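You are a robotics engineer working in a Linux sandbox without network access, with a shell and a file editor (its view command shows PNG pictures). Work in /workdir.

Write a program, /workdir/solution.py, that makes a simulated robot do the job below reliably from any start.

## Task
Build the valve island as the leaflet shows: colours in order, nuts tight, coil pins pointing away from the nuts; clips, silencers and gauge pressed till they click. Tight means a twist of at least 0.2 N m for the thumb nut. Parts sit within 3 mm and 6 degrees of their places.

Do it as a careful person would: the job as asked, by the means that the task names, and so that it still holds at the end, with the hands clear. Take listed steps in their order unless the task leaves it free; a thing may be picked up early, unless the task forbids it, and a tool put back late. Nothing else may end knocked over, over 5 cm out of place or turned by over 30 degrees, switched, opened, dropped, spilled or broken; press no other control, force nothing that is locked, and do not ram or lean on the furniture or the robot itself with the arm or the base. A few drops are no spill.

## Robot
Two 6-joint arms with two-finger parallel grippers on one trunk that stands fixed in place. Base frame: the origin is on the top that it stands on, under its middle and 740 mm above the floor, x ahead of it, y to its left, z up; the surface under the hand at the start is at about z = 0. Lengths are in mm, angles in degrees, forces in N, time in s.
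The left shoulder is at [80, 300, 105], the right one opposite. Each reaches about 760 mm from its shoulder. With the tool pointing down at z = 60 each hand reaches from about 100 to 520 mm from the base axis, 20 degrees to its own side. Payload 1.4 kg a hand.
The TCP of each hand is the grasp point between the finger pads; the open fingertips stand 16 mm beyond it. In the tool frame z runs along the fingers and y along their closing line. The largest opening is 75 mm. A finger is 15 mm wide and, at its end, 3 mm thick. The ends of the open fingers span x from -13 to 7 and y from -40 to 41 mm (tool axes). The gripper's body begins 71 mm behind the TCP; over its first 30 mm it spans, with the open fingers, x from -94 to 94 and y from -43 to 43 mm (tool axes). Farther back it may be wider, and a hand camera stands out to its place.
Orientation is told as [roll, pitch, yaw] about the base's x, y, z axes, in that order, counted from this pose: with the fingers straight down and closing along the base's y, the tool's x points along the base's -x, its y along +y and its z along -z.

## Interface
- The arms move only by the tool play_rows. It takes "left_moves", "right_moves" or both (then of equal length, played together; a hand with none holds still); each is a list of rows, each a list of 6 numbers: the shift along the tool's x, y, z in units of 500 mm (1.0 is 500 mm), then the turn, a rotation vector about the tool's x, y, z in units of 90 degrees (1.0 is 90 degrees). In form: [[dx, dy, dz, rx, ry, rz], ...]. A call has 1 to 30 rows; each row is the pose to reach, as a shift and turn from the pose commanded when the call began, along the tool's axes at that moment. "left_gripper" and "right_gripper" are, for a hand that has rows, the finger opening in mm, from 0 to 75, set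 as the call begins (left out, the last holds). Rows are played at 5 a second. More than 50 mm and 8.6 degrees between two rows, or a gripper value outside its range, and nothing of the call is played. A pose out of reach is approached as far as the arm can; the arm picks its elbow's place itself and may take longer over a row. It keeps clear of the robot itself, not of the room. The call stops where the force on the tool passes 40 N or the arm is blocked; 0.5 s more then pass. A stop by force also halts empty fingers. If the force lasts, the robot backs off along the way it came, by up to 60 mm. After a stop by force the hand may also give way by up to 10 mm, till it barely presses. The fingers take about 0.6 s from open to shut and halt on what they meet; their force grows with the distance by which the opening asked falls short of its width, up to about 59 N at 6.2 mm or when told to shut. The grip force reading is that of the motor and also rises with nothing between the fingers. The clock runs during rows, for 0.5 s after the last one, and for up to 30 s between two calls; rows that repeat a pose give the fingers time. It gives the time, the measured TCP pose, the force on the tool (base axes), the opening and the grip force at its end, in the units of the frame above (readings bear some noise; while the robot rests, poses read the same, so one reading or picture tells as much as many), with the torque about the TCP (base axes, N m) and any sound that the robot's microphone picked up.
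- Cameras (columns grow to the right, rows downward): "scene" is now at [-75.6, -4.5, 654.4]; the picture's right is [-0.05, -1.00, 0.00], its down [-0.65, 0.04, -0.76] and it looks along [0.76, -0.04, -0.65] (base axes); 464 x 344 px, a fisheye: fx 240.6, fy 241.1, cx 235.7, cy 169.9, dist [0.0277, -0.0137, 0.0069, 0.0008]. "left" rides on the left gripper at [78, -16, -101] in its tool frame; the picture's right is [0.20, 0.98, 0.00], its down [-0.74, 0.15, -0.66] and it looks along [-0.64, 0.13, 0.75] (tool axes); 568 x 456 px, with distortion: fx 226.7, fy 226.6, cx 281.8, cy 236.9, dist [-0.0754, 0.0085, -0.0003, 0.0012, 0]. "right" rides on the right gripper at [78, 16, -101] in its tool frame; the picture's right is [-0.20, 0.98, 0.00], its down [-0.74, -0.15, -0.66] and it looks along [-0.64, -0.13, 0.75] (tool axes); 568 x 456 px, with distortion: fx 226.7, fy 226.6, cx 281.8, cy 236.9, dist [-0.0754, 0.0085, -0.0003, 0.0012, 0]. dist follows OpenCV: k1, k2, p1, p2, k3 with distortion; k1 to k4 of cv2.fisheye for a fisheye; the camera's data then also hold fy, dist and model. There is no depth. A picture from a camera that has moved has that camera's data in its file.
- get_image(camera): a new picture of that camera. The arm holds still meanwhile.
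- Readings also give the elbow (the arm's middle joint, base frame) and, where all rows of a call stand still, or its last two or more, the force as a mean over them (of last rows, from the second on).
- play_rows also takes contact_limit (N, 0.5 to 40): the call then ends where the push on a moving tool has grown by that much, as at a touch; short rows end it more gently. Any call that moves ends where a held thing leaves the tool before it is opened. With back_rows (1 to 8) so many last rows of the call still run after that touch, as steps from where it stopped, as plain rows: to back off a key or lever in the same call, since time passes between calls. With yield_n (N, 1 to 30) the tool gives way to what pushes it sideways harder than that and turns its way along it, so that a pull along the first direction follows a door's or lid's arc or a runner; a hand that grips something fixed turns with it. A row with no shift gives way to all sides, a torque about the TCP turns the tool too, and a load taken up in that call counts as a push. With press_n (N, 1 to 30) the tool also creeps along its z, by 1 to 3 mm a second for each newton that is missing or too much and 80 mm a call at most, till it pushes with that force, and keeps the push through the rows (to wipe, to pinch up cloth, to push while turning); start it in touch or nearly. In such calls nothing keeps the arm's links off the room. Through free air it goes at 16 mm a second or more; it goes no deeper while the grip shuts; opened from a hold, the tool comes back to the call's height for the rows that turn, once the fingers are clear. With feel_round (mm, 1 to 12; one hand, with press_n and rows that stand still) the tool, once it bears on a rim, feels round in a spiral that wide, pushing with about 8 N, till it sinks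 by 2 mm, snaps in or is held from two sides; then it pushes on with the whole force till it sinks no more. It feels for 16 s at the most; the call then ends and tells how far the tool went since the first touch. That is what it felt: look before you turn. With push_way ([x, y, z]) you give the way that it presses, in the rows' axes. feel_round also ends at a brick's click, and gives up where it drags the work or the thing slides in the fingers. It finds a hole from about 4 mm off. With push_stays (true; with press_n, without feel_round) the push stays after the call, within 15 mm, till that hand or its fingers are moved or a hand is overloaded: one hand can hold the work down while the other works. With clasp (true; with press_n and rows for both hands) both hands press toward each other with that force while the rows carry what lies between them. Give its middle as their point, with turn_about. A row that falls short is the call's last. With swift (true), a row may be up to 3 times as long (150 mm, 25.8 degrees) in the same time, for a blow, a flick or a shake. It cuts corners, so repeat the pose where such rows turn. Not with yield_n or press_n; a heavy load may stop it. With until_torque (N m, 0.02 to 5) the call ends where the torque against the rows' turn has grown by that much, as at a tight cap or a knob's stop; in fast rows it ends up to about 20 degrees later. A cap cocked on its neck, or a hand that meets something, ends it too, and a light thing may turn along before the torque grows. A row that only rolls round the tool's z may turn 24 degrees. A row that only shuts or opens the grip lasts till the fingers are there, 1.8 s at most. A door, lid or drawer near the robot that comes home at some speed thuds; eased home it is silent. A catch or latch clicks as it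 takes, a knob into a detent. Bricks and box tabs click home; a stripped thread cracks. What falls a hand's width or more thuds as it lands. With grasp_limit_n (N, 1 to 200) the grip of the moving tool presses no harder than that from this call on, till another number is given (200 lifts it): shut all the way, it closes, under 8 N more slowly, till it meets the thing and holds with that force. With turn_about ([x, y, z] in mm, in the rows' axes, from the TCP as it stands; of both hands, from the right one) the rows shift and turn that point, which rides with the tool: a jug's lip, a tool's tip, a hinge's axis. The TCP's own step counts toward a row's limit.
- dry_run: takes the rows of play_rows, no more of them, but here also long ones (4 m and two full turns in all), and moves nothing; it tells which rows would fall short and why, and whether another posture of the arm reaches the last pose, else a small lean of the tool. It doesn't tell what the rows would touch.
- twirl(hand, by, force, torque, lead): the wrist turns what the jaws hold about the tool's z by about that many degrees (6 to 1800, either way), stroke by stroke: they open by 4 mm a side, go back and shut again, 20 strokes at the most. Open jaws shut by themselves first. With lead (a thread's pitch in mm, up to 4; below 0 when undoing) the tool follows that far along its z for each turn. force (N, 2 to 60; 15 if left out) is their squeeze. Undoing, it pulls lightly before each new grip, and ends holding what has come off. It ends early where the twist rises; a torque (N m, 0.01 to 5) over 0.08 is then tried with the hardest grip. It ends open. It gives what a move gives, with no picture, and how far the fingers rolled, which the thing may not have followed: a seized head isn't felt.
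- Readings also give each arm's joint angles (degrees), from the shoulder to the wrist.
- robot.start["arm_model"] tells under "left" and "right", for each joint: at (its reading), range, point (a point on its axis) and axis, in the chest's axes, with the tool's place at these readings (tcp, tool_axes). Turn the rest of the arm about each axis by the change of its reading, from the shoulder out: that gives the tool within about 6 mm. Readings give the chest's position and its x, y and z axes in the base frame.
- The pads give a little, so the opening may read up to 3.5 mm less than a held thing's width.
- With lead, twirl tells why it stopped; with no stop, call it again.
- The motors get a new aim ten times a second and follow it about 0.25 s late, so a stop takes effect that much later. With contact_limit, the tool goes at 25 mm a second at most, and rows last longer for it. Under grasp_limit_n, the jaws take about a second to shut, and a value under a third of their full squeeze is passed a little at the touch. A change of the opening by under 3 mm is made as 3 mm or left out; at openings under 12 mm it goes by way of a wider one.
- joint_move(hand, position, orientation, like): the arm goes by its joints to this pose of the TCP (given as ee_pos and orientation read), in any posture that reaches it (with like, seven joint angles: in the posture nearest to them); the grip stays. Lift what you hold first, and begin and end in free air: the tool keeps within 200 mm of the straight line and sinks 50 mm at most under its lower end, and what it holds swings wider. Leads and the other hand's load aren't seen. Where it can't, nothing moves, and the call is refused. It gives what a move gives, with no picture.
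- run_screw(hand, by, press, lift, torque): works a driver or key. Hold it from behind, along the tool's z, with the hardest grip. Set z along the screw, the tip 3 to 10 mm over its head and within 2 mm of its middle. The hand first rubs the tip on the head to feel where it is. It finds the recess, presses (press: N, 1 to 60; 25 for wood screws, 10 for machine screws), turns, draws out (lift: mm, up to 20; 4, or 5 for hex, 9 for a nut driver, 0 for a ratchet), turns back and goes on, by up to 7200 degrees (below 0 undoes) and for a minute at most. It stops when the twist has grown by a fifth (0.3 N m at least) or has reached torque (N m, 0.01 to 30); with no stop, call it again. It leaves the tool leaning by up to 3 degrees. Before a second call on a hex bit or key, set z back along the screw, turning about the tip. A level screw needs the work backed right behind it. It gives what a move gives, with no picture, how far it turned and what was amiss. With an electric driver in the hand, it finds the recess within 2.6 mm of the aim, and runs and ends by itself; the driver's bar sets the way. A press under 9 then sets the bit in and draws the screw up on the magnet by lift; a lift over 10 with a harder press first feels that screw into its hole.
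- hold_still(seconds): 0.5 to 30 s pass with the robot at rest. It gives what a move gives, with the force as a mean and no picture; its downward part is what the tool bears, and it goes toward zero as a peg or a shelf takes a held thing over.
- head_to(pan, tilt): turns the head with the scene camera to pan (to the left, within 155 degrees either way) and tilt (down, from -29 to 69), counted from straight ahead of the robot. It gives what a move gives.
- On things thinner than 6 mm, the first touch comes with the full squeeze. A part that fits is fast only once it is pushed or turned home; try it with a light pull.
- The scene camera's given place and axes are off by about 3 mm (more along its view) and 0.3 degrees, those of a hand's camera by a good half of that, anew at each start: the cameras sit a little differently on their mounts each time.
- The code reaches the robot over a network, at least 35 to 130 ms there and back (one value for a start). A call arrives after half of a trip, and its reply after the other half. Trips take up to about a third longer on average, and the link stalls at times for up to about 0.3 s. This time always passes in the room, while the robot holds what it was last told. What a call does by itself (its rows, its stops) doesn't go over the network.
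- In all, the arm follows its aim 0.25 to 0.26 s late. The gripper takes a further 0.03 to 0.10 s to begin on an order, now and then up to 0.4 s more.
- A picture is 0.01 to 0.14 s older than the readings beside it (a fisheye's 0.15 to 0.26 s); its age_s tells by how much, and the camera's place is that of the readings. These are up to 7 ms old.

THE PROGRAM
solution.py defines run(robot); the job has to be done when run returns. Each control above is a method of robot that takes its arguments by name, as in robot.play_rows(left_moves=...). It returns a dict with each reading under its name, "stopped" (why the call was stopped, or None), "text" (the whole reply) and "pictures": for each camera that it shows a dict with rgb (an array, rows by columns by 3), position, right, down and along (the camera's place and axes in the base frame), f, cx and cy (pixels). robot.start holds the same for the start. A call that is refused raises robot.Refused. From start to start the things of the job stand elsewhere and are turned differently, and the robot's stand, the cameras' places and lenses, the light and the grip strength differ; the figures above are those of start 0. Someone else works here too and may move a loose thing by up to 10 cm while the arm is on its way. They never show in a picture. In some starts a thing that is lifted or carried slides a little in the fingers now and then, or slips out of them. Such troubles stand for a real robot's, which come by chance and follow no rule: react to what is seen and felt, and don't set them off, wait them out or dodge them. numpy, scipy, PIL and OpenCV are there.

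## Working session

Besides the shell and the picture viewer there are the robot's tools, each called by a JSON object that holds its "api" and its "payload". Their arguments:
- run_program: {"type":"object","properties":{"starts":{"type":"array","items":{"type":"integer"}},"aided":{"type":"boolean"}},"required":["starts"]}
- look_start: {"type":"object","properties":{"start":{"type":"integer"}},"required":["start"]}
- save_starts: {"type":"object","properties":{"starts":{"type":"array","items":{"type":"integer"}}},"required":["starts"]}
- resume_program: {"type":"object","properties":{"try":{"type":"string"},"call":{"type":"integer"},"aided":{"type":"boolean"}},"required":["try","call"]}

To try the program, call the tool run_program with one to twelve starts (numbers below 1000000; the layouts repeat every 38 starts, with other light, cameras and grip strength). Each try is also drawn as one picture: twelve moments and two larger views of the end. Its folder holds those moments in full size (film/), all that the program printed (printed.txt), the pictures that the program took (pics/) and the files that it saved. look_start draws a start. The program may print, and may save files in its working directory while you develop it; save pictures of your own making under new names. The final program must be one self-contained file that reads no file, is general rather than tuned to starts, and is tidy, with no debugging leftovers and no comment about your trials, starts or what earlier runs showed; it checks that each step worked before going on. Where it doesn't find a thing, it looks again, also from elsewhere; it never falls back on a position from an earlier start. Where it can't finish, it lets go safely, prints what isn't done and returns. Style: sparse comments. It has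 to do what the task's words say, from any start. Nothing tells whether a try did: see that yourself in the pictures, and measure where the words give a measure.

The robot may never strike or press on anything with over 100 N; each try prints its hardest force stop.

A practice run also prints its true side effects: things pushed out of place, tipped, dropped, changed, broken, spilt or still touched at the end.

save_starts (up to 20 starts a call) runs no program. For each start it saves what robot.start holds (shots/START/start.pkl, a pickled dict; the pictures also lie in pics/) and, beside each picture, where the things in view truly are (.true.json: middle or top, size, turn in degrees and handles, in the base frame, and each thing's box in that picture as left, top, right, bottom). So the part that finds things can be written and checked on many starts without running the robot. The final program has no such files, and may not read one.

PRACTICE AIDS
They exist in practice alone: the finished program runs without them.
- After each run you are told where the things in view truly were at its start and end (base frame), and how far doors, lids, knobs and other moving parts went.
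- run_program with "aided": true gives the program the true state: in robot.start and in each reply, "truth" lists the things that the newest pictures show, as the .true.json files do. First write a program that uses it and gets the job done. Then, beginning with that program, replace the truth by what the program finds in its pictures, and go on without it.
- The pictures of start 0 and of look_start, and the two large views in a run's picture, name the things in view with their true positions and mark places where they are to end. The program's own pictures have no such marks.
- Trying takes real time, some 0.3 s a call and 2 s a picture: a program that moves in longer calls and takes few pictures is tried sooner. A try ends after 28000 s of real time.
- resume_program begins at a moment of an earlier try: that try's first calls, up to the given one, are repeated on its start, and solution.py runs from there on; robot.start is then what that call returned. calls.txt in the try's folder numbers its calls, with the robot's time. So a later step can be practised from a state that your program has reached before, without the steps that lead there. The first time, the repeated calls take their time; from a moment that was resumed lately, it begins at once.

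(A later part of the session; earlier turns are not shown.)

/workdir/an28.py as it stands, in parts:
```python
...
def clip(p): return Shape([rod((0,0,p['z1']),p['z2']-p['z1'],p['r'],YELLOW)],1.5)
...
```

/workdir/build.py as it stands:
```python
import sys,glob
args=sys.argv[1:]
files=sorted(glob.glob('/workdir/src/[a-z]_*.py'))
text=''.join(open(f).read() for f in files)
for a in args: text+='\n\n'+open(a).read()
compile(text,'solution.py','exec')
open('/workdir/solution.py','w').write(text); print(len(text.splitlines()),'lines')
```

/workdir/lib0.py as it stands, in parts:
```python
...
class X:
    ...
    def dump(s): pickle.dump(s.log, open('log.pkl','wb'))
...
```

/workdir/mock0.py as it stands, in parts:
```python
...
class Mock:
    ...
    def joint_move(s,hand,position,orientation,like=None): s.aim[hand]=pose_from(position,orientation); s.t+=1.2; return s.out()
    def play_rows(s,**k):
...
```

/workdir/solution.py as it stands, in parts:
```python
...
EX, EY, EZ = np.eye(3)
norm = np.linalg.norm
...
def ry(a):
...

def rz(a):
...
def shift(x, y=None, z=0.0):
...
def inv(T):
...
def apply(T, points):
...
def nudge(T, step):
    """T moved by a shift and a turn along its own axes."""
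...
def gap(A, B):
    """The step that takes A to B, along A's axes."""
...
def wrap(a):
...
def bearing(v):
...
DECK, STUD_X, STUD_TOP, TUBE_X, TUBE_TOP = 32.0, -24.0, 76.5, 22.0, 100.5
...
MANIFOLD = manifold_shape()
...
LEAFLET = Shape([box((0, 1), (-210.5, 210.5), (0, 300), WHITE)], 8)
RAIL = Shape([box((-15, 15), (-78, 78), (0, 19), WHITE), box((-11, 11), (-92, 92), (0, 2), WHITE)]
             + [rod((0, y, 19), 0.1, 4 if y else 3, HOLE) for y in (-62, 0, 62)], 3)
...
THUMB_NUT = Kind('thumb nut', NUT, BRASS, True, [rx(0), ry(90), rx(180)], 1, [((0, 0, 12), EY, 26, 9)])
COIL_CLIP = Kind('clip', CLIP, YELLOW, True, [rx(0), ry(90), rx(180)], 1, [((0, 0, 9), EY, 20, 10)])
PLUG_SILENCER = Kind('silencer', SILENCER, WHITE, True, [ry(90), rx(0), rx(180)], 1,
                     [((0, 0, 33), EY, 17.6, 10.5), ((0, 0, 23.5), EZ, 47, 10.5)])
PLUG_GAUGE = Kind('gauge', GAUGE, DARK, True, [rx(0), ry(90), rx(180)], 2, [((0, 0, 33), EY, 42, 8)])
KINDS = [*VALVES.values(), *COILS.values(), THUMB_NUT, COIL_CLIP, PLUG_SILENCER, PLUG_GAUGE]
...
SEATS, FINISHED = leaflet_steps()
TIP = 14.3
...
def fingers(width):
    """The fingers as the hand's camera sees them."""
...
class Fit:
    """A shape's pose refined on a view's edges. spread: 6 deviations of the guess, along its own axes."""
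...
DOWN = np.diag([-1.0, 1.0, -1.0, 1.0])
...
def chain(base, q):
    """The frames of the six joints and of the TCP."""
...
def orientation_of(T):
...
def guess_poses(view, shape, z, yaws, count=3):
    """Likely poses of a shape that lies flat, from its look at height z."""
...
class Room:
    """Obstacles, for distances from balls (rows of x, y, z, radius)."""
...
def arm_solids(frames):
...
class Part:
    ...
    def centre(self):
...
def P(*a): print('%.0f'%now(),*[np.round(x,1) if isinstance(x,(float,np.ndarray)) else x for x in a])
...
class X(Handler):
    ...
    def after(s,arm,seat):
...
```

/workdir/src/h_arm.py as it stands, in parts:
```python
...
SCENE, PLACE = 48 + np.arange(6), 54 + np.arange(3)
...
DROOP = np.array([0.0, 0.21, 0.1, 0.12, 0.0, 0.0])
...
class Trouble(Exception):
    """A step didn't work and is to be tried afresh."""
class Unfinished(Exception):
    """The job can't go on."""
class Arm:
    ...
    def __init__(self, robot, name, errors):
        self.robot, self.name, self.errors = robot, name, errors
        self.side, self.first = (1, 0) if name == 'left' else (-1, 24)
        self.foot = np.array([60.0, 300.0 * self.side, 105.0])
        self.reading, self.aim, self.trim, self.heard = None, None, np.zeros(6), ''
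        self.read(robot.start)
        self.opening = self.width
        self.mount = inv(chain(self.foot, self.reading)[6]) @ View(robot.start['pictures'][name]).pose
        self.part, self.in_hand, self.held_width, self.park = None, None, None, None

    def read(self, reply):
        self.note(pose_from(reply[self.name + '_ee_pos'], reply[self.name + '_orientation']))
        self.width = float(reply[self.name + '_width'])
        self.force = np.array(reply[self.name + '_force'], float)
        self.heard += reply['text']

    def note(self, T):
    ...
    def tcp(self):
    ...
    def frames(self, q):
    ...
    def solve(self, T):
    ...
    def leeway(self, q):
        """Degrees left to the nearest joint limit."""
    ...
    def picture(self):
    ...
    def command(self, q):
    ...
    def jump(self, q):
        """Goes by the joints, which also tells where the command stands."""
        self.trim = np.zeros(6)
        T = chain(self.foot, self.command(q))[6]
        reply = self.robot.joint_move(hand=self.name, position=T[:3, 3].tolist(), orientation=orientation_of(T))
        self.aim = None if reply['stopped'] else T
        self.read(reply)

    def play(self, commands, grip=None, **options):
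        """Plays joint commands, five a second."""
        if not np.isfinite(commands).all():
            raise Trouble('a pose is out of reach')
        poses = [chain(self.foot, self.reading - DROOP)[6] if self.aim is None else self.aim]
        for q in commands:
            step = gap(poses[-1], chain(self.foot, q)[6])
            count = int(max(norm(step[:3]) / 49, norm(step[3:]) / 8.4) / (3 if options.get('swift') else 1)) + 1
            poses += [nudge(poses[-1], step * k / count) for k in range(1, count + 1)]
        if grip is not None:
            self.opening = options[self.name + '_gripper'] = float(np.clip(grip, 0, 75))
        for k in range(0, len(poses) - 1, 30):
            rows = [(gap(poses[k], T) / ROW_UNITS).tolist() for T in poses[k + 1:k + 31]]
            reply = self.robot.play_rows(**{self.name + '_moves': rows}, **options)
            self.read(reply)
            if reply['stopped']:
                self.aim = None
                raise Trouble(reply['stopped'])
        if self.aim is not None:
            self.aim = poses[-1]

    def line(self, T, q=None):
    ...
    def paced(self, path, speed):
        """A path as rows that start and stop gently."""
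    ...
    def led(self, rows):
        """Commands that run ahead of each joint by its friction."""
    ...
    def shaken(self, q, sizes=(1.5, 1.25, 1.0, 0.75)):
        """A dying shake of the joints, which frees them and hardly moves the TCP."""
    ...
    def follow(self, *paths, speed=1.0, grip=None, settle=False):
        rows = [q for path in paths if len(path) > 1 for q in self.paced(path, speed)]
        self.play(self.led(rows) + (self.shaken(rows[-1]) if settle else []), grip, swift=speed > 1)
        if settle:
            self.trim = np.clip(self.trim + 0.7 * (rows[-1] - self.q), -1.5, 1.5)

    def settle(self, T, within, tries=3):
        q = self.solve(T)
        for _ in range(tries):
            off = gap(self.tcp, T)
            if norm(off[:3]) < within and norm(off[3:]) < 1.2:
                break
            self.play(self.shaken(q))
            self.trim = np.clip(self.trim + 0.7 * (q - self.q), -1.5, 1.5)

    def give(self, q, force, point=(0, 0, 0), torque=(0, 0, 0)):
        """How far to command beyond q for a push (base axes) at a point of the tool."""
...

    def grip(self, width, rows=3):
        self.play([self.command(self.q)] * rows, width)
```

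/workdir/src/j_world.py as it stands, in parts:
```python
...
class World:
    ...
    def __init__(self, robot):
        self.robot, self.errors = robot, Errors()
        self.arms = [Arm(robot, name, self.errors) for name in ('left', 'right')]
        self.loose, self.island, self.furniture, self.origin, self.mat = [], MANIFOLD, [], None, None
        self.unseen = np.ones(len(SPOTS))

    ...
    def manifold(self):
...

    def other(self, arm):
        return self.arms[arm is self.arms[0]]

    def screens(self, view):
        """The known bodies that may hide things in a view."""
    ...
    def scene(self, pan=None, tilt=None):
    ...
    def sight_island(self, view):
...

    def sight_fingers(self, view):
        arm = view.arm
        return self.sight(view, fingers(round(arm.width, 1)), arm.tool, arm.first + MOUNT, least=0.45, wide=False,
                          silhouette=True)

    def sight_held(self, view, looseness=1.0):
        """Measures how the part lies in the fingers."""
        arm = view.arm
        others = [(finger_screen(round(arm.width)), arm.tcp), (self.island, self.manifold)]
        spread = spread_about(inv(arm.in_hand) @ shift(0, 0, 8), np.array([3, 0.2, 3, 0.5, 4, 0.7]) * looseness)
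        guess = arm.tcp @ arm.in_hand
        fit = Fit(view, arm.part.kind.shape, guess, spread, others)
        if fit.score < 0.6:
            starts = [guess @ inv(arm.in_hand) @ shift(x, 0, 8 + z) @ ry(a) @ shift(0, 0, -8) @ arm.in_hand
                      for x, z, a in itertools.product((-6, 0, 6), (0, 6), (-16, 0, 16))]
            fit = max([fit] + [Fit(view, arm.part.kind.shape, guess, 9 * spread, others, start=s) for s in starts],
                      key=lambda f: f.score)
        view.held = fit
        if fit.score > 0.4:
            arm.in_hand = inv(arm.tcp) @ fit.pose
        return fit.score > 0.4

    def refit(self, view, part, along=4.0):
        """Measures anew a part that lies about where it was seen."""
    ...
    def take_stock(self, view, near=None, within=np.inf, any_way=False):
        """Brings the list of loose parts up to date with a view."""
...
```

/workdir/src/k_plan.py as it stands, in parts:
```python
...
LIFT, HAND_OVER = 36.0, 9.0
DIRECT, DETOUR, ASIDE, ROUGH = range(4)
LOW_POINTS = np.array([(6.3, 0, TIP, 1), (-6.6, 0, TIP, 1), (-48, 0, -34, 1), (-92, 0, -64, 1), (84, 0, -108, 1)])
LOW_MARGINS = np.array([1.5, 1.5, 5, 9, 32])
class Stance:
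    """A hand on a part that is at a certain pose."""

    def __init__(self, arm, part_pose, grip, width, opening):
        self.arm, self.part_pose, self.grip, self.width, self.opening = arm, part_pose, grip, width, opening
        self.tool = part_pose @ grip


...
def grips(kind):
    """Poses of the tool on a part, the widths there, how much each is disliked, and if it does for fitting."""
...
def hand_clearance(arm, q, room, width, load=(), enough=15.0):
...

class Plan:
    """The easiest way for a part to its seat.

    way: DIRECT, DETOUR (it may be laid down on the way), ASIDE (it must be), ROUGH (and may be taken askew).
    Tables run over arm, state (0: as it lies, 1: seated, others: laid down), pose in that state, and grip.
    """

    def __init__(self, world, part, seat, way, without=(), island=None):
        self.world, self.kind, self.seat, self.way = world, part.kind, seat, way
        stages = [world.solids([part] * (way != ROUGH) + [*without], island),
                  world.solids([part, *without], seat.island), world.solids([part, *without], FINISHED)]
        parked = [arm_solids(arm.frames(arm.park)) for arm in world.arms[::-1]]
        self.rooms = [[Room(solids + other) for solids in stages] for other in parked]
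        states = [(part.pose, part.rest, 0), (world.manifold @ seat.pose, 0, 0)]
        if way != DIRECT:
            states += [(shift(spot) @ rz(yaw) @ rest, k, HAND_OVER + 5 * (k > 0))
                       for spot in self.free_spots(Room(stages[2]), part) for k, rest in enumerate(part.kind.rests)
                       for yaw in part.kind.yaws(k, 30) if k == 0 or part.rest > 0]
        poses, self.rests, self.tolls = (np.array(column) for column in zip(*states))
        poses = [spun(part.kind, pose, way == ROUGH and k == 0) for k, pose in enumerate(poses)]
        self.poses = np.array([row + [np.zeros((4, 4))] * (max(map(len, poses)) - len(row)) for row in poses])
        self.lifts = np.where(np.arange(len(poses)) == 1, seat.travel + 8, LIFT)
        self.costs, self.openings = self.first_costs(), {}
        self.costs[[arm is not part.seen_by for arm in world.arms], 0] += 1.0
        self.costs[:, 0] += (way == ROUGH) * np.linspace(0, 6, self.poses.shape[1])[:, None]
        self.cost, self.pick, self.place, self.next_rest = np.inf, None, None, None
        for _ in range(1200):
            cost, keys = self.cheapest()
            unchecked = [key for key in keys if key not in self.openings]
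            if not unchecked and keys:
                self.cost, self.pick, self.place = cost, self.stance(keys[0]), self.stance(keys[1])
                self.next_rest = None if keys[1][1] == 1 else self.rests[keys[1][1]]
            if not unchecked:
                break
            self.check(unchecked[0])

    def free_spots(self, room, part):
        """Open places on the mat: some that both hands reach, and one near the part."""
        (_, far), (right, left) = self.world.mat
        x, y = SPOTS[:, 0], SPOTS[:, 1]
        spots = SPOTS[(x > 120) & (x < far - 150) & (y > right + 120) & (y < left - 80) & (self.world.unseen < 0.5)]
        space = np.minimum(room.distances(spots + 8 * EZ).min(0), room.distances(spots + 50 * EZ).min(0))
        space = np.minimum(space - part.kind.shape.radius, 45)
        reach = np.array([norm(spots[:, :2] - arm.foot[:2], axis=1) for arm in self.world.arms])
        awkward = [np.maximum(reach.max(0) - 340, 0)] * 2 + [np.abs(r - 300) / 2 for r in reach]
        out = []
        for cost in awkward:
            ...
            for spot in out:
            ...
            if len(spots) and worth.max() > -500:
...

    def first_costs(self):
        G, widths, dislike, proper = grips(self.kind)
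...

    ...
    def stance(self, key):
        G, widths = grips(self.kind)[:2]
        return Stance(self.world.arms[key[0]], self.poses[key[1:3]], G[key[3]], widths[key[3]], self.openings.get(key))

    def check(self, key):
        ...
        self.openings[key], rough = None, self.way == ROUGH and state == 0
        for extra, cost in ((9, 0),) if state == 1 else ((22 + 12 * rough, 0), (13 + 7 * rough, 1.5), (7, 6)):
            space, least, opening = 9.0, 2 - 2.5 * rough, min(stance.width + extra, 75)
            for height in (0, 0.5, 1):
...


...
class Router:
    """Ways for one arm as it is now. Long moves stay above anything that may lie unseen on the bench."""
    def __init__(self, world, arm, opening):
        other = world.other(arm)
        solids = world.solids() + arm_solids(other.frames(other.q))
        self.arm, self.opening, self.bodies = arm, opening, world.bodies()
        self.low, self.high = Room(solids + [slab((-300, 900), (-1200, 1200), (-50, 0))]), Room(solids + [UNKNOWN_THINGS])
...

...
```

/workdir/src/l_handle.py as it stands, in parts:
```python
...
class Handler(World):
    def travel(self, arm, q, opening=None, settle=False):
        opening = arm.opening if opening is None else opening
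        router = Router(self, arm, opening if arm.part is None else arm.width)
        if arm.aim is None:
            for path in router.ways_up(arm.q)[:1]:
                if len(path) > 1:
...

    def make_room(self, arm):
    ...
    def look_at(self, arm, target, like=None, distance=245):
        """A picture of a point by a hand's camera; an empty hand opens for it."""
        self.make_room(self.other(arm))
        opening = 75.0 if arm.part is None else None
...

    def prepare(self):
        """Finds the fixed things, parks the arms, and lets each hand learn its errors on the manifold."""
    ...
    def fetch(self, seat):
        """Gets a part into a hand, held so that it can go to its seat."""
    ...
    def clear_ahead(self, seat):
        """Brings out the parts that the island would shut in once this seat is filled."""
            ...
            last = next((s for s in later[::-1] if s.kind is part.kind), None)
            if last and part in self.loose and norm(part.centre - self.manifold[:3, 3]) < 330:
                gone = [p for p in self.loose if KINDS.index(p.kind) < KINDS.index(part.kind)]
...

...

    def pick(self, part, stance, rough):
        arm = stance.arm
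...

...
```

```bash
cd /workdir && python - <<'E'
def edit(p,*pairs):
    s=open(p).read()
    for a,b in pairs:
        assert s.count(a)==1,(p,a,s.count(a))
        s=s.replace(a,b)
    open(p,'w').write(s)
edit('src/h_arm.py',
("""        self.reading, self.aim, self.trim, self.heard = None, None, np.zeros(6), ''
        self.read(robot.start)
""","""        self.reading, self.other, self.trim, self.snapped = None, None, np.zeros(6), False
        self.read(robot.start)
        self.lose_aim()
"""),
("""        self.force = np.array(reply[self.name + '_force'], float)
        self.heard += reply['text']
""","""        self.twist, self.joints = reply[self.name + '_wrist_torque'][2], list(reply[self.name + '_joint angles'])
        self.snapped |= any(line.startswith('heard') and ('snap' in line or 'click' in line)
                            for line in reply['text'].splitlines())

    def lose_aim(self):
        \"\"\"At the start and after any stop, the commanded pose is only known to be near the measured one.\"\"\"
        self.aim, self.adrift = chain(self.foot, self.reading)[6], True
"""),
("""        reply = self.robot.joint_move(hand=self.name, position=T[:3, 3].tolist(), orientation=orientation_of(T))
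        self.aim = None if reply['stopped'] else T
        self.read(reply)
""","""        try:
            reply = self.robot.joint_move(hand=self.name, position=T[:3, 3].tolist(), orientation=orientation_of(T),
                                          like=self.joints)
        except self.robot.Refused:
            return
        self.aim, self.adrift = T, False
        self.heed(reply)

    def heed(self, reply):
        self.read(reply)
        if reply['stopped']:
            self.lose_aim()
            self.other.lose_aim()
            raise Trouble(reply['stopped'])
"""),
("""        poses = [chain(self.foot, self.reading - DROOP)[6] if self.aim is None else self.aim]
""","""        poses = [self.aim]
"""),
("""            reply = self.robot.play_rows(**{self.name + '_moves': rows}, **options)
            self.read(reply)
            if reply['stopped']:
                self.aim = None
                raise Trouble(reply['stopped'])
        if self.aim is not None:
            self.aim = poses[-1]
""","""            self.heed(self.robot.play_rows(**{self.name + '_moves': rows}, **options))
        self.aim = poses[-1]
"""),
("""        self.play(self.led(rows) + (self.shaken(rows[-1]) if settle else []), grip, swift=speed > 1)
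        if settle:
            self.trim = np.clip(self.trim + 0.7 * (rows[-1] - self.q), -1.5, 1.5)

    def settle(self, T, within, tries=3):
        q = self.solve(T)
        for _ in range(tries):
            off = gap(self.tcp, T)
            if norm(off[:3]) < within and norm(off[3:]) < 1.2:
                break
            self.play(self.shaken(q))
            self.trim = np.clip(self.trim + 0.7 * (q - self.q), -1.5, 1.5)
""","""        self.play(self.led(rows) + (self.shaken(rows[-1]) if settle else []), grip)
        if settle:
            self.learn_trim(rows[-1])

    def learn_trim(self, q):
        self.trim = np.clip(self.trim + 0.6 * np.clip(q - self.q, -0.8, 0.8), -1.5, 1.5)

    def settle(self, T, sideways, upward, tries=2):
        q = self.solve(T)
        for _ in range(tries):
            off = (self.tcp - T)[:3, 3]
            if norm(off[:2]) < sideways and abs(off[2]) < upward:
                break
            self.play(self.shaken(q))
            self.learn_trim(q)
"""),
("""    def grip(self, width, rows=3):
        self.play([self.command(self.q)] * rows, width)
""","""    def grip(self, width, force=200):
        self.play([self.command(self.q)] * (3 if force > 60 else 6), width, grasp_limit_n=force)

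    @property
    def holds(self):
        return self.part is not None and self.width > max(self.held_width - 14, 4)
"""))
edit('src/j_world.py',
("""        self.loose, self.island,""","""        self.arms[0].other, self.arms[1].other = self.arms[::-1]
        self.loose, self.island,"""),
("""    def other(self, arm):
        return self.arms[arm is self.arms[0]]

""","""    def room_for(self, arm, island=None):
        return Room(self.solids(island=island) + arm_solids(arm.other.frames(arm.other.q)))

"""),
("""    def sight_fingers(self, view):""","""    def unsettle(self, shifted, turned):
        \"\"\"The manifold stands loose and may have been pushed.\"\"\"
        self.errors.P[PLACE, PLACE] += np.square([shifted, shifted, turned])

    def follow_island(self, view):
        if not self.sight_island(view):
            self.unsettle(8, 3)
            if not self.sight_island(view):
                raise Trouble('the manifold is not where it was')

    def sight_fingers(self, view):"""),
("""        if fit.score < 0.6:
            starts = [guess @ inv(arm.in_hand) @ shift(x, 0, 8 + z) @ ry(a) @ shift(0, 0, -8) @ arm.in_hand
                      for x, z, a in itertools.product((-6, 0, 6), (0, 6), (-16, 0, 16))]
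            fit = max([fit] + [Fit(view, arm.part.kind.shape, guess, 9 * spread, others, start=s) for s in starts],
                      key=lambda f: f.score)
""","""        for enough, leans in ((0.62, (-16, 0, 16)), (0.5, (-48, -32, 32, 48))):
            if fit.score < enough:
                starts = [arm.tcp @ shift(x, 0, 8 + z) @ ry(a) @ shift(0, 0, -8) @ arm.in_hand
                          for x, z, a in itertools.product((-6, 0, 6), (0, 6), leans)]
                fit = max([fit] + [Fit(view, arm.part.kind.shape, s, spread, others) for s in starts],
                          key=lambda f: f.score)
"""),
("""    def sight_held(self, view, looseness=1.0):""","""    def sight_held(self, view):"""),
("""np.array([3, 0.2, 3, 0.5, 4, 0.7]) * looseness)""","""(3, 0.2, 3, 0.5, 4, 0.7))"""))
edit('src/k_plan.py',
("""        other = world.other(arm)
        solids = world.solids() + arm_solids(other.frames(other.q))
""","""        solids = world.solids() + arm_solids(arm.other.frames(arm.other.q))
"""),
("""    def __init__(self, arm, part_pose, grip, width, opening):
        self.arm, self.part_pose, self.grip, self.width, self.opening = arm, part_pose, grip, width, opening
        self.tool = part_pose @ grip
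""","""    def __init__(self, arm, part_pose, grip, width, opening, proper=True):
        self.arm, self.part_pose, self.grip, self.width, self.opening = arm, part_pose, grip, width, opening
        self.tool, self.proper = part_pose @ grip, proper
"""),
("""        G, widths = grips(self.kind)[:2]
        return Stance(self.world.arms[key[0]], self.poses[key[1:3]], G[key[3]], widths[key[3]], self.openings.get(key))
""","""        grip, width, _, proper = (column[key[3]] for column in grips(self.kind))
        return Stance(self.world.arms[key[0]], self.poses[key[1:3]], grip, width, self.openings.get(key), proper)
"""),
("""        for extra, cost in ((9, 0),) if state == 1 else ((22 + 12 * rough, 0), (13 + 7 * rough, 1.5), (7, 6)):
""","""        for extra, cost in ((16, 0), (9, 1)) if state == 1 else ((22 + 12 * rough, 0), (13 + 7 * rough, 1.5), (7, 6)):
"""),
("self.free_spots(Room(stages[2]), part)","free_spots(world, Room(stages[2]), part)"))
s=open('src/k_plan.py').read()
a=s.index("    def free_spots"); b=s.index("    def first_costs")
body=s[a:b]; s=s[:a]+s[b:]
body='\n'.join(l[4:] for l in body.splitlines()).replace('(self, room','(world, room').replace('self.world','world')
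s=s.replace("class Plan:",body+"\n\nclass Plan:")
open('src/k_plan.py','w').write(s)
s=open('src/l_handle.py').read()
a=s.index("    def pick(self")
s=s[:a]+'''    def grasp(self, part, stance, rough=False):
        """Shuts the fingers on a part after a last look at it. Tells if they hold it."""
        arm = stance.arm
        self.travel(arm, arm.solve(shift(0, 0, LIFT) @ stance.tool), stance.opening, settle=True)
        fit = self.refit(arm.picture(), part)
        part.seen_by = None
        if fit.score < 0.45 or norm(fit.pose[:3, 3] - part.pose[:3, 3]) > 10:
            part.failures += 0.5
            return False
        T = fit.pose @ inv(part.pose) @ stance.tool
        part.pose, part.failures = fit.pose, part.failures + 1
        above = arm.line(shift(0, 0, LIFT - 8) @ T)
        arm.follow(above, arm.line(shift(0, 0, 1) @ T, above[-1]), speed=0.35, settle=True)
        arm.settle(T, 1.8, 3)
        off = gap(arm.tcp, T)
        if norm(off[:3]) < 7:
            arm.grip(0, 200 if stance.proper else 22)
        loose = rough or not stance.proper
        if not stance.width - 4.5 - 12 * loose < arm.width < min(stance.width + 2.5 + 20 * loose, stance.opening - 2):
            self.let_go(arm, stance.opening)
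            return False
        arm.part, arm.in_hand = part, nudge(np.eye(4), off * (1, 0, 1, 0, 1, 0)) @ inv(stance.grip)
        arm.held_width = arm.width
        return True

    def pick(self, part, stance, rough):
        if not self.grasp(part, stance, rough):
            return False
        self.loose.remove(part)
        self.rise(stance.arm, LIFT)
        return True

    def rise(self, arm, height):
        arm.trim = np.zeros(6)
        path = arm.line(shift(0, 0, height) @ arm.tcp)
        arm.follow(path[:max((arm.leeway(path) > -2).sum(), 2)], speed=0.4)

    def let_go(self, arm, opening, lift=LIFT):
        arm.part = None
        arm.grip(opening)
        self.rise(arm, lift)

    def lay_down(self, stance, rest):
        arm, part = stance.arm, stance.arm.part
        self.travel(arm, arm.solve(shift(0, 0, LIFT) @ stance.tool), settle=True)
        self.sight_held(arm.picture())
        T = stance.part_pose @ inv(arm.in_hand)
        if not arm.holds:
            raise Trouble(f'the {part.kind.name} slipped out')
        if not (arm.leeway(arm.solve(T)) > 0 and (LOW_POINTS @ T[2] > LOW_MARGINS - 2.5).all()):
            T = stance.tool
            T[2, 3] -= min(apply(T @ arm.in_hand, part.kind.shape.rims[:, 0])[:, 2].min(), (LOW_POINTS @ T[2]).min())
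        arm.follow(arm.line(shift(0, 0, 4) @ T), speed=0.35, settle=True)
        q = arm.solve(T)
        arm.play(arm.shaken(q + arm.give(q, -2 * EZ), (1.0, 0.75)))
        self.loose.append(Part(part.kind, rest, stance.part_pose))
        self.let_go(arm, stance.opening)

    def put_away(self, arm):
        """Lays down a part however it lies in the fingers."""
        part, room, options = arm.part, self.room_for(arm, FINISHED), []
        part.pose, opening = arm.tcp @ arm.in_hand, min(arm.width + 22, 75)
        axes = slice(2, 3) if part.kind.turned else slice(0, 3)
        spots = free_spots(self, room, part)
        for lean, yaw, spot in itertools.product(range(-50, 41, 5), range(-120, 121, 40), spots):
            T = shift(spot) @ rz(bearing(spot - arm.foot) + yaw) @ ry(lean) @ DOWN
            pose = T @ arm.in_hand
            tilts = [norm(pose[2, axes] - rest[2, axes]) + 0.03 * k for k, rest in enumerate(part.kind.rests)]
            if part.kind.turned and abs(pose[2, 2]) > 0.7:
                tilts = np.add(tilts, norm(pose[2, :2]))
            up = -apply(pose, part.kind.shape.rims[::3, 0])[:, 2].min()
            extra = max((LOW_MARGINS - LOW_POINTS @ T[2]).max() - up, 0)
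            cost = 30 * min(tilts) + extra + abs(lean + 10) / 20 + abs(yaw) / 80 + norm(spot - arm.foot) / 150
            options.append((cost, int(np.argmin(tilts)), shift(0, 0, up + extra) @ T))
        for _, rest, T in sorted(options, key=lambda option: option[0]):
            qs = arm.solve(np.array([T, shift(0, 0, LIFT) @ T]))
            if arm.leeway(qs).min() > 3 and all(hand_clearance(arm, q, room, opening) > 5 for q in qs):
                return self.lay_down(Stance(arm, T @ arm.in_hand, inv(arm.in_hand), arm.width, opening), rest)
        raise Trouble(f'no place is free for the {part.kind.name}')
'''
open('src/l_handle.py','w').write(s)
edit('src/l_handle.py',
("""        opening = arm.opening if opening is None else opening
        router = Router(self, arm, opening if arm.part is None else arm.width)
        if arm.aim is None:
""","""        opening, arm.trim = arm.opening if opening is None else opening, np.zeros(6)
        router = Router(self, arm, opening if arm.part is None else arm.width)
        if arm.adrift:
"""),
("self.make_room(self.other(arm))","self.make_room(arm.other)"),
("""            if last and part in self.loose and norm""","""            if last and part in self.loose and part.quality > 0.4 and norm"""))
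E
cat > src/m_fit.py <<'E'


# ---------------------------------------------------------------- fitting a part

THREAD, NUT_HOLD, NUT_OPENING = 6.0, 10.5 + TIP, 38.0
CLUTCH, TWIST = 26, 0.32
PUSH_FITS = (COIL_CLIP, PLUG_SILENCER, PLUG_GAUGE)


class Fitting:
    """A held part and its seat. Heights count from the seat."""

    def __init__(self, world, seat, stance):
        self.world, self.seat, self.arm, self.opening = world, seat, stance.arm, stance.opening
        self.spin = rz(bearing((inv(world.manifold) @ stance.part_pose)[:3, 0]) * seat.kind.turned)
        self.arm.snapped = False

    @property
    def home(self):
        return self.world.manifold @ self.seat.pose

    def goal(self, height):
        return self.home @ shift(0, 0, height) @ self.spin @ inv(self.arm.in_hand)

    @property
    def offset(self):
        return apply(inv(self.home) @ self.arm.tcp @ self.arm.in_hand, self.seat.mouth) - self.seat.mouth

    @property
    def entered(self):
        return self.offset[2] < self.seat.travel - 3.2 and norm(self.offset[:2]) < 3.5

    def push(self, q, force):
        return self.arm.give(q, -force * EZ, apply(self.arm.in_hand, self.seat.mouth))

    def measure(self):
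        view = self.arm.picture()
        self.world.follow_island(view)
        if not (self.arm.holds and self.world.sight_held(view)):
            raise Trouble(f'the {self.seat.kind.name} is not seen in the fingers')

    def check_grip(self):
        """The part may have slid so that the hand no longer fits at the seat."""
        arm, room = self.arm, self.world.room_for(self.arm)
        lowest = THREAD * (self.seat.kind is THUMB_NUT)
        qs = arm.solve(np.array([self.goal(h) for h in np.linspace(lowest, self.seat.travel + 4, 3)]))
        for opening in (self.opening, arm.width + 8) if arm.leeway(qs).min() > 0.5 else ():
            if all(hand_clearance(arm, q, room, opening) > 0.5 for q in qs):
                self.opening = opening
                return
        raise Trouble(f'the {self.seat.kind.name} has slid in the fingers')

    def feel(self, moves, force):
        """Pushes lightly while the part's mouth makes small moves."""
        arm, mouth = self.arm, self.home @ shift(self.seat.mouth)
        rows = arm.solve(np.array([mouth @ move @ inv(mouth) @ self.goal(self.offset[2]) for move in moves]))
        arm.play([command + self.push(rows[-1], force) for command in arm.led(rows)])

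    def enter(self):
        """Brings the part's hole onto its post, or its stem into its port."""
        arm, rim = self.arm, self.seat.travel
        self.world.travel(arm, arm.solve(self.goal(rim + 20)), settle=True)
        for radius in (4, 5, 4, 6):
            self.measure()
            self.check_grip()
            arm.follow(arm.line(self.goal(rim + 4)), speed=0.3, settle=True)
            self.measure()
            arm.settle(self.goal(rim + 3.5), 0.8, 2.5)
            arm.follow(arm.line(self.goal(max(rim - 9, 0))), speed=0.15)
            if self.offset[2] > rim - 4:
                radii = radius * np.r_[np.linspace(0.3, 1, 14), 1, 1, 0.9, 0.8, 0.6, 0.4, 0.2, 0]
                self.feel([shift(r * np.cos(0.8 * k), r * np.sin(0.8 * k)) for k, r in enumerate(radii)], 3)
            self.measure()
            if self.entered:
                return
            self.world.rise(arm, rim + 12 - self.offset[2])
        raise Trouble(f'the {self.seat.name} does not go in')

    def lower(self):
        """Slides a valve or a coil down, rocking it if it catches."""
        arm = self.arm
        arm.follow(arm.line(self.goal(1.5)), speed=0.2)
        for rock in (2.5, 4, 6, 0):
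            q = arm.solve(self.goal(0))
            arm.play(arm.shaken(q + self.push(q, 3)))
            if self.offset[2] < 2.5:
                return
            self.feel([rz(rock * np.sin(k * np.pi / 4)) for k in range(17)], 5)
        raise Trouble(f'the {self.seat.name} does not go down')

    @property
    def too_slanted(self):
        """Whether the wrist would bear too much of a firm push."""
        return np.abs(self.push(self.arm.q, 30)).max() > 20

    def press(self):
        arm = self.arm
        arm.trim = np.zeros(6)
        for force in (5, 13, 21, 27, 33):
            if not arm.snapped:
                q = arm.solve(self.goal(np.clip(self.offset[2], 0, 8)))
                arm.play(arm.shaken(q + self.push(q, force), (1.0, 0.75)))
        if not arm.snapped:
            q = arm.solve(self.goal(0))
            arm.play(arm.shaken(q))
            before = self.offset[2]
            arm.play(arm.shaken(q + self.push(q, -3), (1.0, 0.75)))
            rise = self.offset[2] - before
            arm.play(arm.shaken(q, (1.0, 0.75)))
            if rise > 3:
                raise Trouble(f'the {self.seat.name} does not click')
        arm.play([arm.command(arm.solve(self.goal(0)))] * 2)

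    def on_nut(self, yaw, height):
        return self.home @ shift(0, 0, height + NUT_HOLD) @ rz(yaw) @ DOWN

    @property
    def yaw(self):
        heading = bearing(apply(inv(self.home), self.arm.foot) * -1)
        return heading + wrap(bearing((inv(self.home) @ self.arm.tcp @ DOWN)[:3, 0]) - heading)

    def sweep(self):
        """The yaws between which the hand can turn the nut, and open at either end."""
        arm, rooms = self.arm, (self.world.room_for(self.arm, MANIFOLD), self.world.room_for(self.arm))
        ends = []
        for step in (-4, 4):
            yaw = end = self.yaw
            while True:
                q = arm.solve(self.on_nut(yaw + step, 0))
                if arm.leeway(q) < 4 or hand_clearance(arm, q, rooms[0], NUT_OPENING) < 6:
                    break
                yaw += step
                end = yaw if hand_clearance(arm, q, rooms[1], NUT_OPENING) > 7 else end
            ends.append(end)
        if ends[1] - ends[0] < 60:
            raise Trouble(f'the hand has no room to turn the {self.seat.name}')
        return ends

    def roll(self, to, height, grip, wait, arch=0, force=0, **options):
        """Sets the grip and turns about the nut; arch lifts the fingers over the valve's tube on the way."""
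        arm, yaws = self.arm, np.linspace(self.yaw, to, 50)
        lifts = arch * np.minimum(np.minimum(np.abs(yaws - yaws[0]), np.abs(yaws - to)) / 20, 1)
        rows = arm.paced(arm.solve(np.array([self.on_nut(a, height + h) for a, h in zip(yaws, lifts)])), 2.5)
        commands = [command + arm.give(q, -force * EZ) for command, q in zip(arm.led(rows), rows)]
        arm.play([arm.command(arm.q)] * wait + commands, grip, swift=True, **options)

    def screw(self, left):
        """Runs the nut down by so many turns with a grip that slips when it seats, and tightens it."""
        arm, world, (low, high) = self.arm, self.world, self.sweep()
        arm.part, arm.trim, idle = None, np.zeros(6), []
        for stroke in range(int(3600 / (high - low))):
            height = np.clip(left, 0, THREAD)
            self.roll(high, height, NUT_OPENING, 3, arch=12)
            if stroke % 3 == 0:
                world.unsettle(0.7, 0.3)
                world.follow_island(arm.picture())
            arm.settle(self.on_nut(high, height), 3, 3)
            end = max(low, high - max(360 * left + 50, 150))
            self.roll(end, max(height - 0.5, 0), 0, 5, force=2.5 * (stroke == 0), grasp_limit_n=CLUTCH)
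            if not 21 < arm.width < 28:
                raise Trouble(f'the {self.seat.name} is not in the fingers')
            left -= (high - end) / 360
            if left > 0.2:
                idle.append(arm.twist)
            elif left < 0 and self.tighten(max(np.median(idle), 0.1) if idle else 0.2):
                return
        raise Trouble(f'the {self.seat.name} does not get tight')

    def tighten(self, idle):
        """Twists with the hardest grip. Tells if the nut stood a twist well beyond what free turning reads."""
        arm = self.arm
        arm.grip(0)
        q, start = arm.q, self.yaw
        for torque in np.arange(0.5, 3, 0.18):
            arm.play([arm.command(q + arm.give(q, 0 * EZ, torque=-torque * EZ))] * 3)
            if arm.twist > idle + TWIST or (start - self.yaw > 4 and arm.twist < idle + 0.1):
                break
        return arm.twist > idle + TWIST

    def release(self):
        nut = self.seat.kind is THUMB_NUT
        self.world.unsettle(0.7, 0.3)
        self.world.let_go(self.arm, NUT_OPENING if nut else self.opening, 45)
E
cat > src/n_job.py <<'E'


# ---------------------------------------------------------------- the job


class Builder(Handler):
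    def find_on(self, seat, view):
        """Where a view shows a part of the right kind on a seat or on its way down to it, or None."""
        self.follow_island(view)
        home, others, best = self.manifold @ seat.pose, self.screens(view), None
        for yaw, height in itertools.product((0,) if seat.kind.turned else (0, -14, 14), np.arange(0, seat.travel, 5)):
            guess = home @ shift(seat.mouth) @ rz(yaw) @ shift(np.subtract((0, 0, height), seat.mouth))
            fit = Fit(view, seat.kind.shape, guess, (1, 1, 3, 1.5, 1.5, 4), others)
            best = fit if best is None or fit.score > best.score + 0.03 else best
            if best.score > 0.75:
                break
        off = gap(home, best.pose)
        return best.pose if best.score > 0.5 and norm(off[:2]) < 3 + 0.5 * abs(off[5]) else None

    def look_on(self, seat):
        """Like find_on, from a few sides."""
        target = apply(self.manifold @ seat.pose, seat.kind.shape.middle)
        arm = min(self.arms, key=lambda a: norm(target - a.foot))
        for yaw in (0, 60):
            like = rz(bearing(target - arm.foot) + yaw * (1 if arm.side < 0 else -1)) @ ry(-10) @ DOWN
            pose = self.find_on(seat, self.look_at(arm, target, like, 210))
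            if pose is not None:
                return pose
        return None

    def sits(self, seat, pose):
        off = np.full(6, np.inf) if pose is None else gap(self.manifold @ seat.pose, pose)
        return norm(off[:2]) < 2.5 and abs(off[2]) < 2.7 and norm(off[3:5 if seat.kind.turned else 6]) < 4.5

    def take_again(self, seat, pose):
        """Grips from above a part that stands on its seat."""
        upright = shift(pose[:3, 3]) @ rz(bearing(pose[:3, 0]))
        part = Part(seat.kind, 0, upright)
        plan = Plan(self, part, seat, DIRECT)
        if plan.pick:
            self.make_room(plan.pick.arm.other)
            self.travel(plan.pick.arm, plan.pick.arm.solve(shift(0, 0, LIFT) @ plan.pick.tool), plan.pick.opening)
            self.follow_island(plan.pick.arm.picture())
        if not (plan.pick and self.grasp(part, plan.pick)):
            raise Trouble(f'the {seat.name} could not be gripped again')
        return Fitting(self, seat, plan.pick if seat.kind.turned else plan.place)

    def fit(self, seat, pose):
        """Fits a part, which may be on its seat already at this pose."""
        left = THREAD if pose is None else gap(self.manifold @ seat.pose, pose)[2] - 1
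        if pose is None:
            fitting = Fitting(self, seat, self.fetch(seat))
            fitting.enter()
            if seat.kind in PUSH_FITS and fitting.too_slanted:
                fitting.arm.follow(fitting.arm.line(fitting.goal(2)), speed=0.15, settle=True)
                fitting.release()
                pose = self.find_on(seat, fitting.arm.picture())
                if pose is None:
                    raise Trouble(f'the {seat.name} did not stay in')
        if pose is not None:
            fitting = self.take_again(seat, pose)
        try:
            if pose is not None:
                fitting.measure()
            if seat.kind is THUMB_NUT:
                fitting.screw(left)
            elif seat.kind in PUSH_FITS:
                fitting.press()
            else:
                fitting.lower()
        finally:
            fitting.release()
        if not (self.sits(seat, self.find_on(seat, fitting.arm.picture())) or self.sits(seat, self.look_on(seat))):
            raise Trouble(f'the {seat.name} is not in its place')

    def relocate(self):
        """Finds the manifold with the head, in case it was pushed."""
        view = self.scene(bearing(self.manifold[:3, 3]), 55)
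        poses = [self.manifold] + guess_poses(view, self.island, DECK, range(-30, 31, 5))
        fit = max((Fit(view, self.island, pose, [15, 15, 1, 0.1, 0.1, 5], self.screens(view)[1:], (4, 3, 2, 1.5, 1.5))
                   for pose in poses), key=lambda f: f.score)
        off = gap(self.manifold, fit.pose)
        if fit.score > 0.55 and (norm(off[:2]) > 6 or abs(off[5]) > 2.5):
            self.origin = shift(*fit.pose[:2, 3]) @ rz(bearing(fit.pose[:3, 0]))
            self.errors.x[PLACE] = self.errors.P[PLACE] = self.errors.P[:, PLACE] = 0
            self.unsettle(5, 1.5)

    def recover(self):
        """Empties the hands, parks them, and looks for what has moved or fallen."""
        for arm in self.arms:
            if arm.part is not None:
                arm.play([arm.command(arm.q)] * 2)
            if arm.holds:
                self.rise(arm, 20)
                self.put_away(arm)
            elif arm.part is not None:
                arm.part, below = None, arm.tcp[:3, 3] * (1, 1, 0)
                self.take_stock(self.look_at(arm, below, distance=300), any_way=True)
        for arm in self.arms:
            self.make_room(arm)
        self.relocate()

    def mount(self, seat):
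        for attempt in range(8):
            try:
                if attempt:
                    self.recover()
                if seat in (SEATS[0], SEATS[8]):
                    self.clear_ahead(seat)
                self.fit(seat, self.look_on(seat) if attempt else None)
                return
            except (Trouble, self.robot.Refused) as trouble:
                reason = trouble
        raise Unfinished(reason)

    def withdraw(self):
        for arm in self.arms * 2:
            try:
                if arm.holds:
                    self.put_away(arm)
                arm.part = None
                if arm.park is not None:
                    self.make_room(arm)
            except (Trouble, self.robot.Refused):
                continue


def run(robot):
    builder, left = Builder(robot), list(SEATS)
    try:
        builder.prepare()
        while left:
            builder.mount(left[0])
            left.pop(0)
            builder.island = left[0].island if left else FINISHED
    except (Unfinished, Trouble, robot.Refused) as reason:
        print(f'Stopped: {reason}. Not done: {", ".join(seat.name for seat in left)}.')
    builder.withdraw()
E
cat > rec.py <<'E'
import pickle as _pk, traceback as _tb, time as _time
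NOTES, TRACE = [], []
class _Rec:
    def __init__(s, robot):
        s._r, s.log, s.Refused = robot, [], robot.Refused
        s.start = robot.start; s.log.append(('start', {}, s._pack(robot.start))); s.time = 0
    def _pack(s, o):
        o = dict(o)
        if o.get('pictures'): o['pictures'] = {k: {**p, 'rgb': cv2.imencode('.png', np.asarray(p['rgb']))[1]} for k, p in o['pictures'].items()}
        return o
    def __getattr__(s, name):
        f = getattr(s._r, name)
        def call(**k):
            try: o = f(**k)
            except s.Refused as e:
                s.log.append((name, k, {'refused': str(e)})); T('REFUSED', name, str(e)[:150]); raise
            s.log.append((name, k, s._pack(o))); s.time = o.get('time', s.time)
            for l in o.get('text', '').splitlines():
                if l.startswith(('heard', 'stopped')): T('  >', l[:110])
            return o
        return call
def note(*a): NOTES.append((len(_REC.log),) + a)
def T(*a):
    f = lambda x: ('%.2f' % x if abs(x) < 1.5 else '%.1f' % x) if isinstance(x, (float, np.floating)) else '[' + ' '.join('%.1f' % v for v in x.ravel()) + ']' if isinstance(x, np.ndarray) else str(x)
    TRACE.append('%d #%d ' % (_REC.time, len(_REC.log) - 1) + ' '.join(map(f, a)))
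def _wrap(cls, name, after=None, before=None):
    f = getattr(cls, name)
    def g(s, *a, **k):
        if before: before(s, *a, **k)
        try: r = f(s, *a, **k)
        except (Trouble, Unfinished) as e:
            if not getattr(e, 'told', 0):
                e.told = 1; T('TROUBLE', e, '<'.join(x.name for x in _tb.extract_tb(e.__traceback__)[::-1] if x.name != 'g')[:70])
            raise
        if after: after(s, r, *a, **k)
        return r
    setattr(cls, name, g)
def _snap(W):
    arm = lambda a: dict(aim=a.aim, adrift=a.adrift, park=a.park, opening=a.opening, mount=a.mount)
    return dict(x=W.errors.x.copy(), P=W.errors.P.copy(), origin=W.origin, mat=W.mat, unseen=W.unseen.copy(), furniture=[p for _, p in W.furniture], arms=[arm(a) for a in W.arms],
                loose=[(KINDS.index(p.kind), p.rest, p.pose, p.quality, p.trust, p.failures) for p in W.loose])
def _restore(W, d, k):
    W.errors.x, W.errors.P, W.origin, W.mat, W.unseen = d['x'].copy(), d['P'].copy(), d['origin'], d['mat'], d['unseen'].copy()
    W.furniture = list(zip((LEAFLET, RAIL), d['furniture'])); W.island = SEATS[k].island; W.loose = []
    for a, e in zip(W.arms, d['arms']): a.__dict__.update(e)
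    for kind, rest, pose, q, t, f in d['loose']:
        p = Part(KINDS[kind], rest, pose, q); p.trust, p.failures = t, f; W.loose.append(p)
_lean = lambda T_: int(round(np.degrees(np.arcsin(T_[2, 0]))))
def _pic(s, v): s.last = v; note('pic', s.name, v.pose, s.tcp, s.width)
_wrap(Arm, 'picture', _pic)
_wrap(Builder, 'prepare', lambda s, r: T('prepared', s.manifold[:2, 3], len(s.loose), 'weak', [p.kind.name for p in s.loose if p.quality < .4]))
_wrap(Builder, 'mount', lambda s, r, seat: T('DONE', seat.name, 'cpu %d' % _time.process_time()), lambda s, seat: (note('seat', SEATS.index(seat), _snap(s)), T('==', SEATS.index(seat), seat.name)))
_wrap(Builder, 'inspect', lambda s, r, arm, part, like: T(' inspect', arm.name, part.kind.name, part.centre[:2], [('%s r%d %.2f' % (p.kind.name, p.rest, p.quality)) for p in s.loose if p.seen_by]))
def _refit(s, r, v, part, *a): s.lastfit = r.score, gap(part.pose, r.pose)[:3]
_wrap(Builder, 'refit', _refit)
_wrap(Builder, 'grasp', lambda s, r, part, st, rough=False: T(' grasp', 'ok' if r else 'FAIL', st.arm.name, 'lean', _lean(st.tool), 'w', st.arm.width, st.width, st.opening, 'ROUGH' * rough, 'fit', *s.lastfit, 'off', gap(inv(st.grip), st.arm.in_hand)[:3] if r else ''))
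_wrap(Builder, 'lay_down', lambda s, r, st, rest: T(' laid', st.part_pose[:2, 3], rest))
for _n in ('search', 'set_aside', 'put_away', 'recover', 'take_again', 'look_on', 'relocate'):
    _wrap(Builder, _n, None, lambda s, *a, _n=_n, **k: T(' +' + _n, getattr(getattr(a[0], 'kind', a[0]), 'name', '') if a else ''))
_wrap(Builder, 'fetch'); _wrap(Builder, 'fit'); _wrap(Builder, 'clear_ahead')
_wrap(Builder, 'find_on', lambda s, r, seat, v: (note('on', SEATS.index(seat), v.pose, s.manifold), T(' on', v.score, None if r is None else gap(s.manifold @ seat.pose, r))))
def _m0(s): s.h0, s.o0 = s.arm.in_hand, s.offset
def _m1(s, r):
    v = s.arm.last; note('measure', SEATS.index(s.seat), s.arm.name, v.pose, s.world.manifold, s.arm.tcp, s.arm.in_hand, s.arm.width)
    T('  m', v.score, v.held.score, s.offset, 'was', s.o0, 'slid', gap(inv(s.h0), inv(s.arm.in_hand))[[0, 2, 4]])
_wrap(Fitting, 'measure', _m1, _m0)
_wrap(Fitting, 'enter', None, lambda s: T(' enter', s.arm.name, 'lean', _lean(s.goal(0)), s.opening))
_wrap(Fitting, 'feel', lambda s, r, m, f: T('  felt', s.offset), lambda s, m, f: T('  feel', f, s.offset))
_wrap(Fitting, 'lower', lambda s, r: T('  lowered', s.offset))
_wrap(Fitting, 'press', lambda s, r: T('  pressed', s.arm.snapped, s.offset, [round(o[s.arm.name + '_force'][2]) for _, _, o in _REC.log[s.n0:]]), lambda s: setattr(s, 'n0', len(_REC.log)))
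_wrap(Fitting, 'sweep', lambda s, r: T('  sweep', np.array(r), s.yaw))
def _roll(s, r, to, h, grip, *a, **k):
    if not hasattr(s, 'rolls'): s.rolls = []
    off = (inv(s.on_nut(to, h) @ DOWN) @ s.arm.tcp)[:3, 3]; s.rolls.append('%.0f/%.0f' % (norm(off[:2]), off[2]) + ('' if grip else ':%.2f' % s.arm.twist))
_wrap(Fitting, 'roll', _roll)
def _tight(s, r, idle):
    T('  rolls', ' '.join(s.rolls)); s.rolls = []
    T('  tight', r, idle, [(o[s.arm.name + '_wrist_torque'][2], o[s.arm.name + '_orientation'][2]) for _, _, o in _REC.log[s.n0:]])
_wrap(Fitting, 'tighten', _tight, lambda s, idle: setattr(s, 'n0', len(_REC.log)))
_run = run
def run(robot):
    global _REC
    _REC = _Rec(robot); t = _time.time()
    try: _run(_REC)
    except Exception: T('CRASH', _tb.format_exc()); print(_tb.format_exc()[-600:])
    finally:
        _pk.dump((_REC.log, NOTES), open('log.pkl', 'wb')); open('trace.txt', 'w').write('\n'.join(TRACE) + '\n')
        print('done', sum(' DONE' in l for l in TRACE), 'troubles', sum('TROUBLE' in l for l in TRACE), 'calls', len(_REC.log), 'real %.0f cpu %.0f' % (_time.time() - t, _time.process_time()))
E
python build.py rec.py; cat an20.py; python -m pyflakes solution.py 2>&1 | head
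```

```text
2262 lines
from an14 import *
Ms=pickle.load(open('man38.pkl','rb'))
class R0:
    def __init__(s,n): s.start=load(n)
lean=lambda s:round(np.degrees(np.arcsin(s.tool[2,0])))
def setup(n,cls=Handler):
    W=cls(R0(n)); v=W.scene(); W.origin=Ms[n]; W.furnish([v]); W.furniture[1:]=[(RAIL,Ms[n]@shift(116,-280))]; W.unseen*=0
    W.mat=np.array([[-40,Ms[n][0,3]+390],[Ms[n][1,3]-598,Ms[n][1,3]+598]])
    W.take_stock(v); T=[Part(KN[NAME[a]],0,P) for a,P in truth(n)]
    for t in T:
        if t.kind is PLUG_SILENCER: t.pose=shift(*t.centre[:2])@rz(bearing(t.pose[:3,2]))@t.kind.rests[0]
    W.loose=T+[p for p in W.loose if p.quality>.5 and all(norm(p.centre-t.centre)>35 for t in T)]
    for a in W.arms: a.park=W.parking(a,45); a.reading=a.park.copy()
    return W
class Dry(Handler):
    s=''
    def travel(W,arm,q,opening=None,settle=False):
        Router(W,arm,(opening or arm.opening) if arm.part is None else arm.width).route(arm.q,q); arm.reading=q-arm.fault(q)
    def search(W,kind,around=None): raise Unfinished('-')
    def inspect(W,arm,part,like):
        arm.picture=lambda:None; W.look_at(arm,part.centre,like)
        for p in W.loose: p.seen_by=None
        part.seen_by=arm
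    def pick(W,part,st,rough):
        arm=st.arm; W.travel(arm,arm.solve(shift(0,0,LIFT)@st.tool),st.opening); W.loose.remove(part); arm.part,arm.in_hand,arm.width=part,inv(st.grip),st.width
        W.s+=f'{arm.name[0]}{lean(st)}'+(f'ROUGH{part.centre[:2].round()}'.replace(' ','') if rough else '')+(f'W{st.width:.0f}' if st.width!=part.kind.holds[0][2] else ''); return True
    def lay_down(W,st,rest):
        arm=st.arm; W.travel(arm,arm.solve(shift(0,0,LIFT)@st.tool)); W.loose.append(Part(arm.part.kind,rest,st.part_pose)); arm.part=None; arm.opening=st.opening; W.s+='+'
if __name__=='__main__':
  for n in map(int,sys.argv[1:]):
    t0=time.time(); W=setup(n,Dry); out=[]
    try: W.clear_ahead(SEATS[0])
    except Trouble as e: W.s+='!'+str(e).replace(' ','_')
    if W.s: out.append('ASIDE:'+W.s)
    for k,seat in enumerate(SEATS):
        W.s=''; W.island=seat.island
        try:
            st=W.fetch(seat); W.travel(st.arm,st.arm.solve(shift(0,0,seat.travel+8)@st.tool)); st.arm.opening=st.opening
        except Unfinished: W.s+='-'
        except Trouble as e:
            W.s+='!'+str(e).replace(' ','_'); P=[p for p in W.loose if p.kind is seat.kind]
            if P: W.s+=str(P[0].centre[:2].round()).replace(' ',''); W.loose.remove(P[0])
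        for a in W.arms: a.part=None
        if W.s and any(c in W.s for c in ('!','ROUGH','W')) or W.s.count('+')>1: out.append(f'{k}:'+W.s)
        if any(Router(W,a,a.opening).space(a.q,Router(W,a,75).low)<-3 for a in W.arms):
            for a in W.arms: a.reading=a.park.copy()
    print(n,'%.0fs'%(time.time()-t0),' '.join(out),flush=True)
python3.13: No module named pyflakes
```

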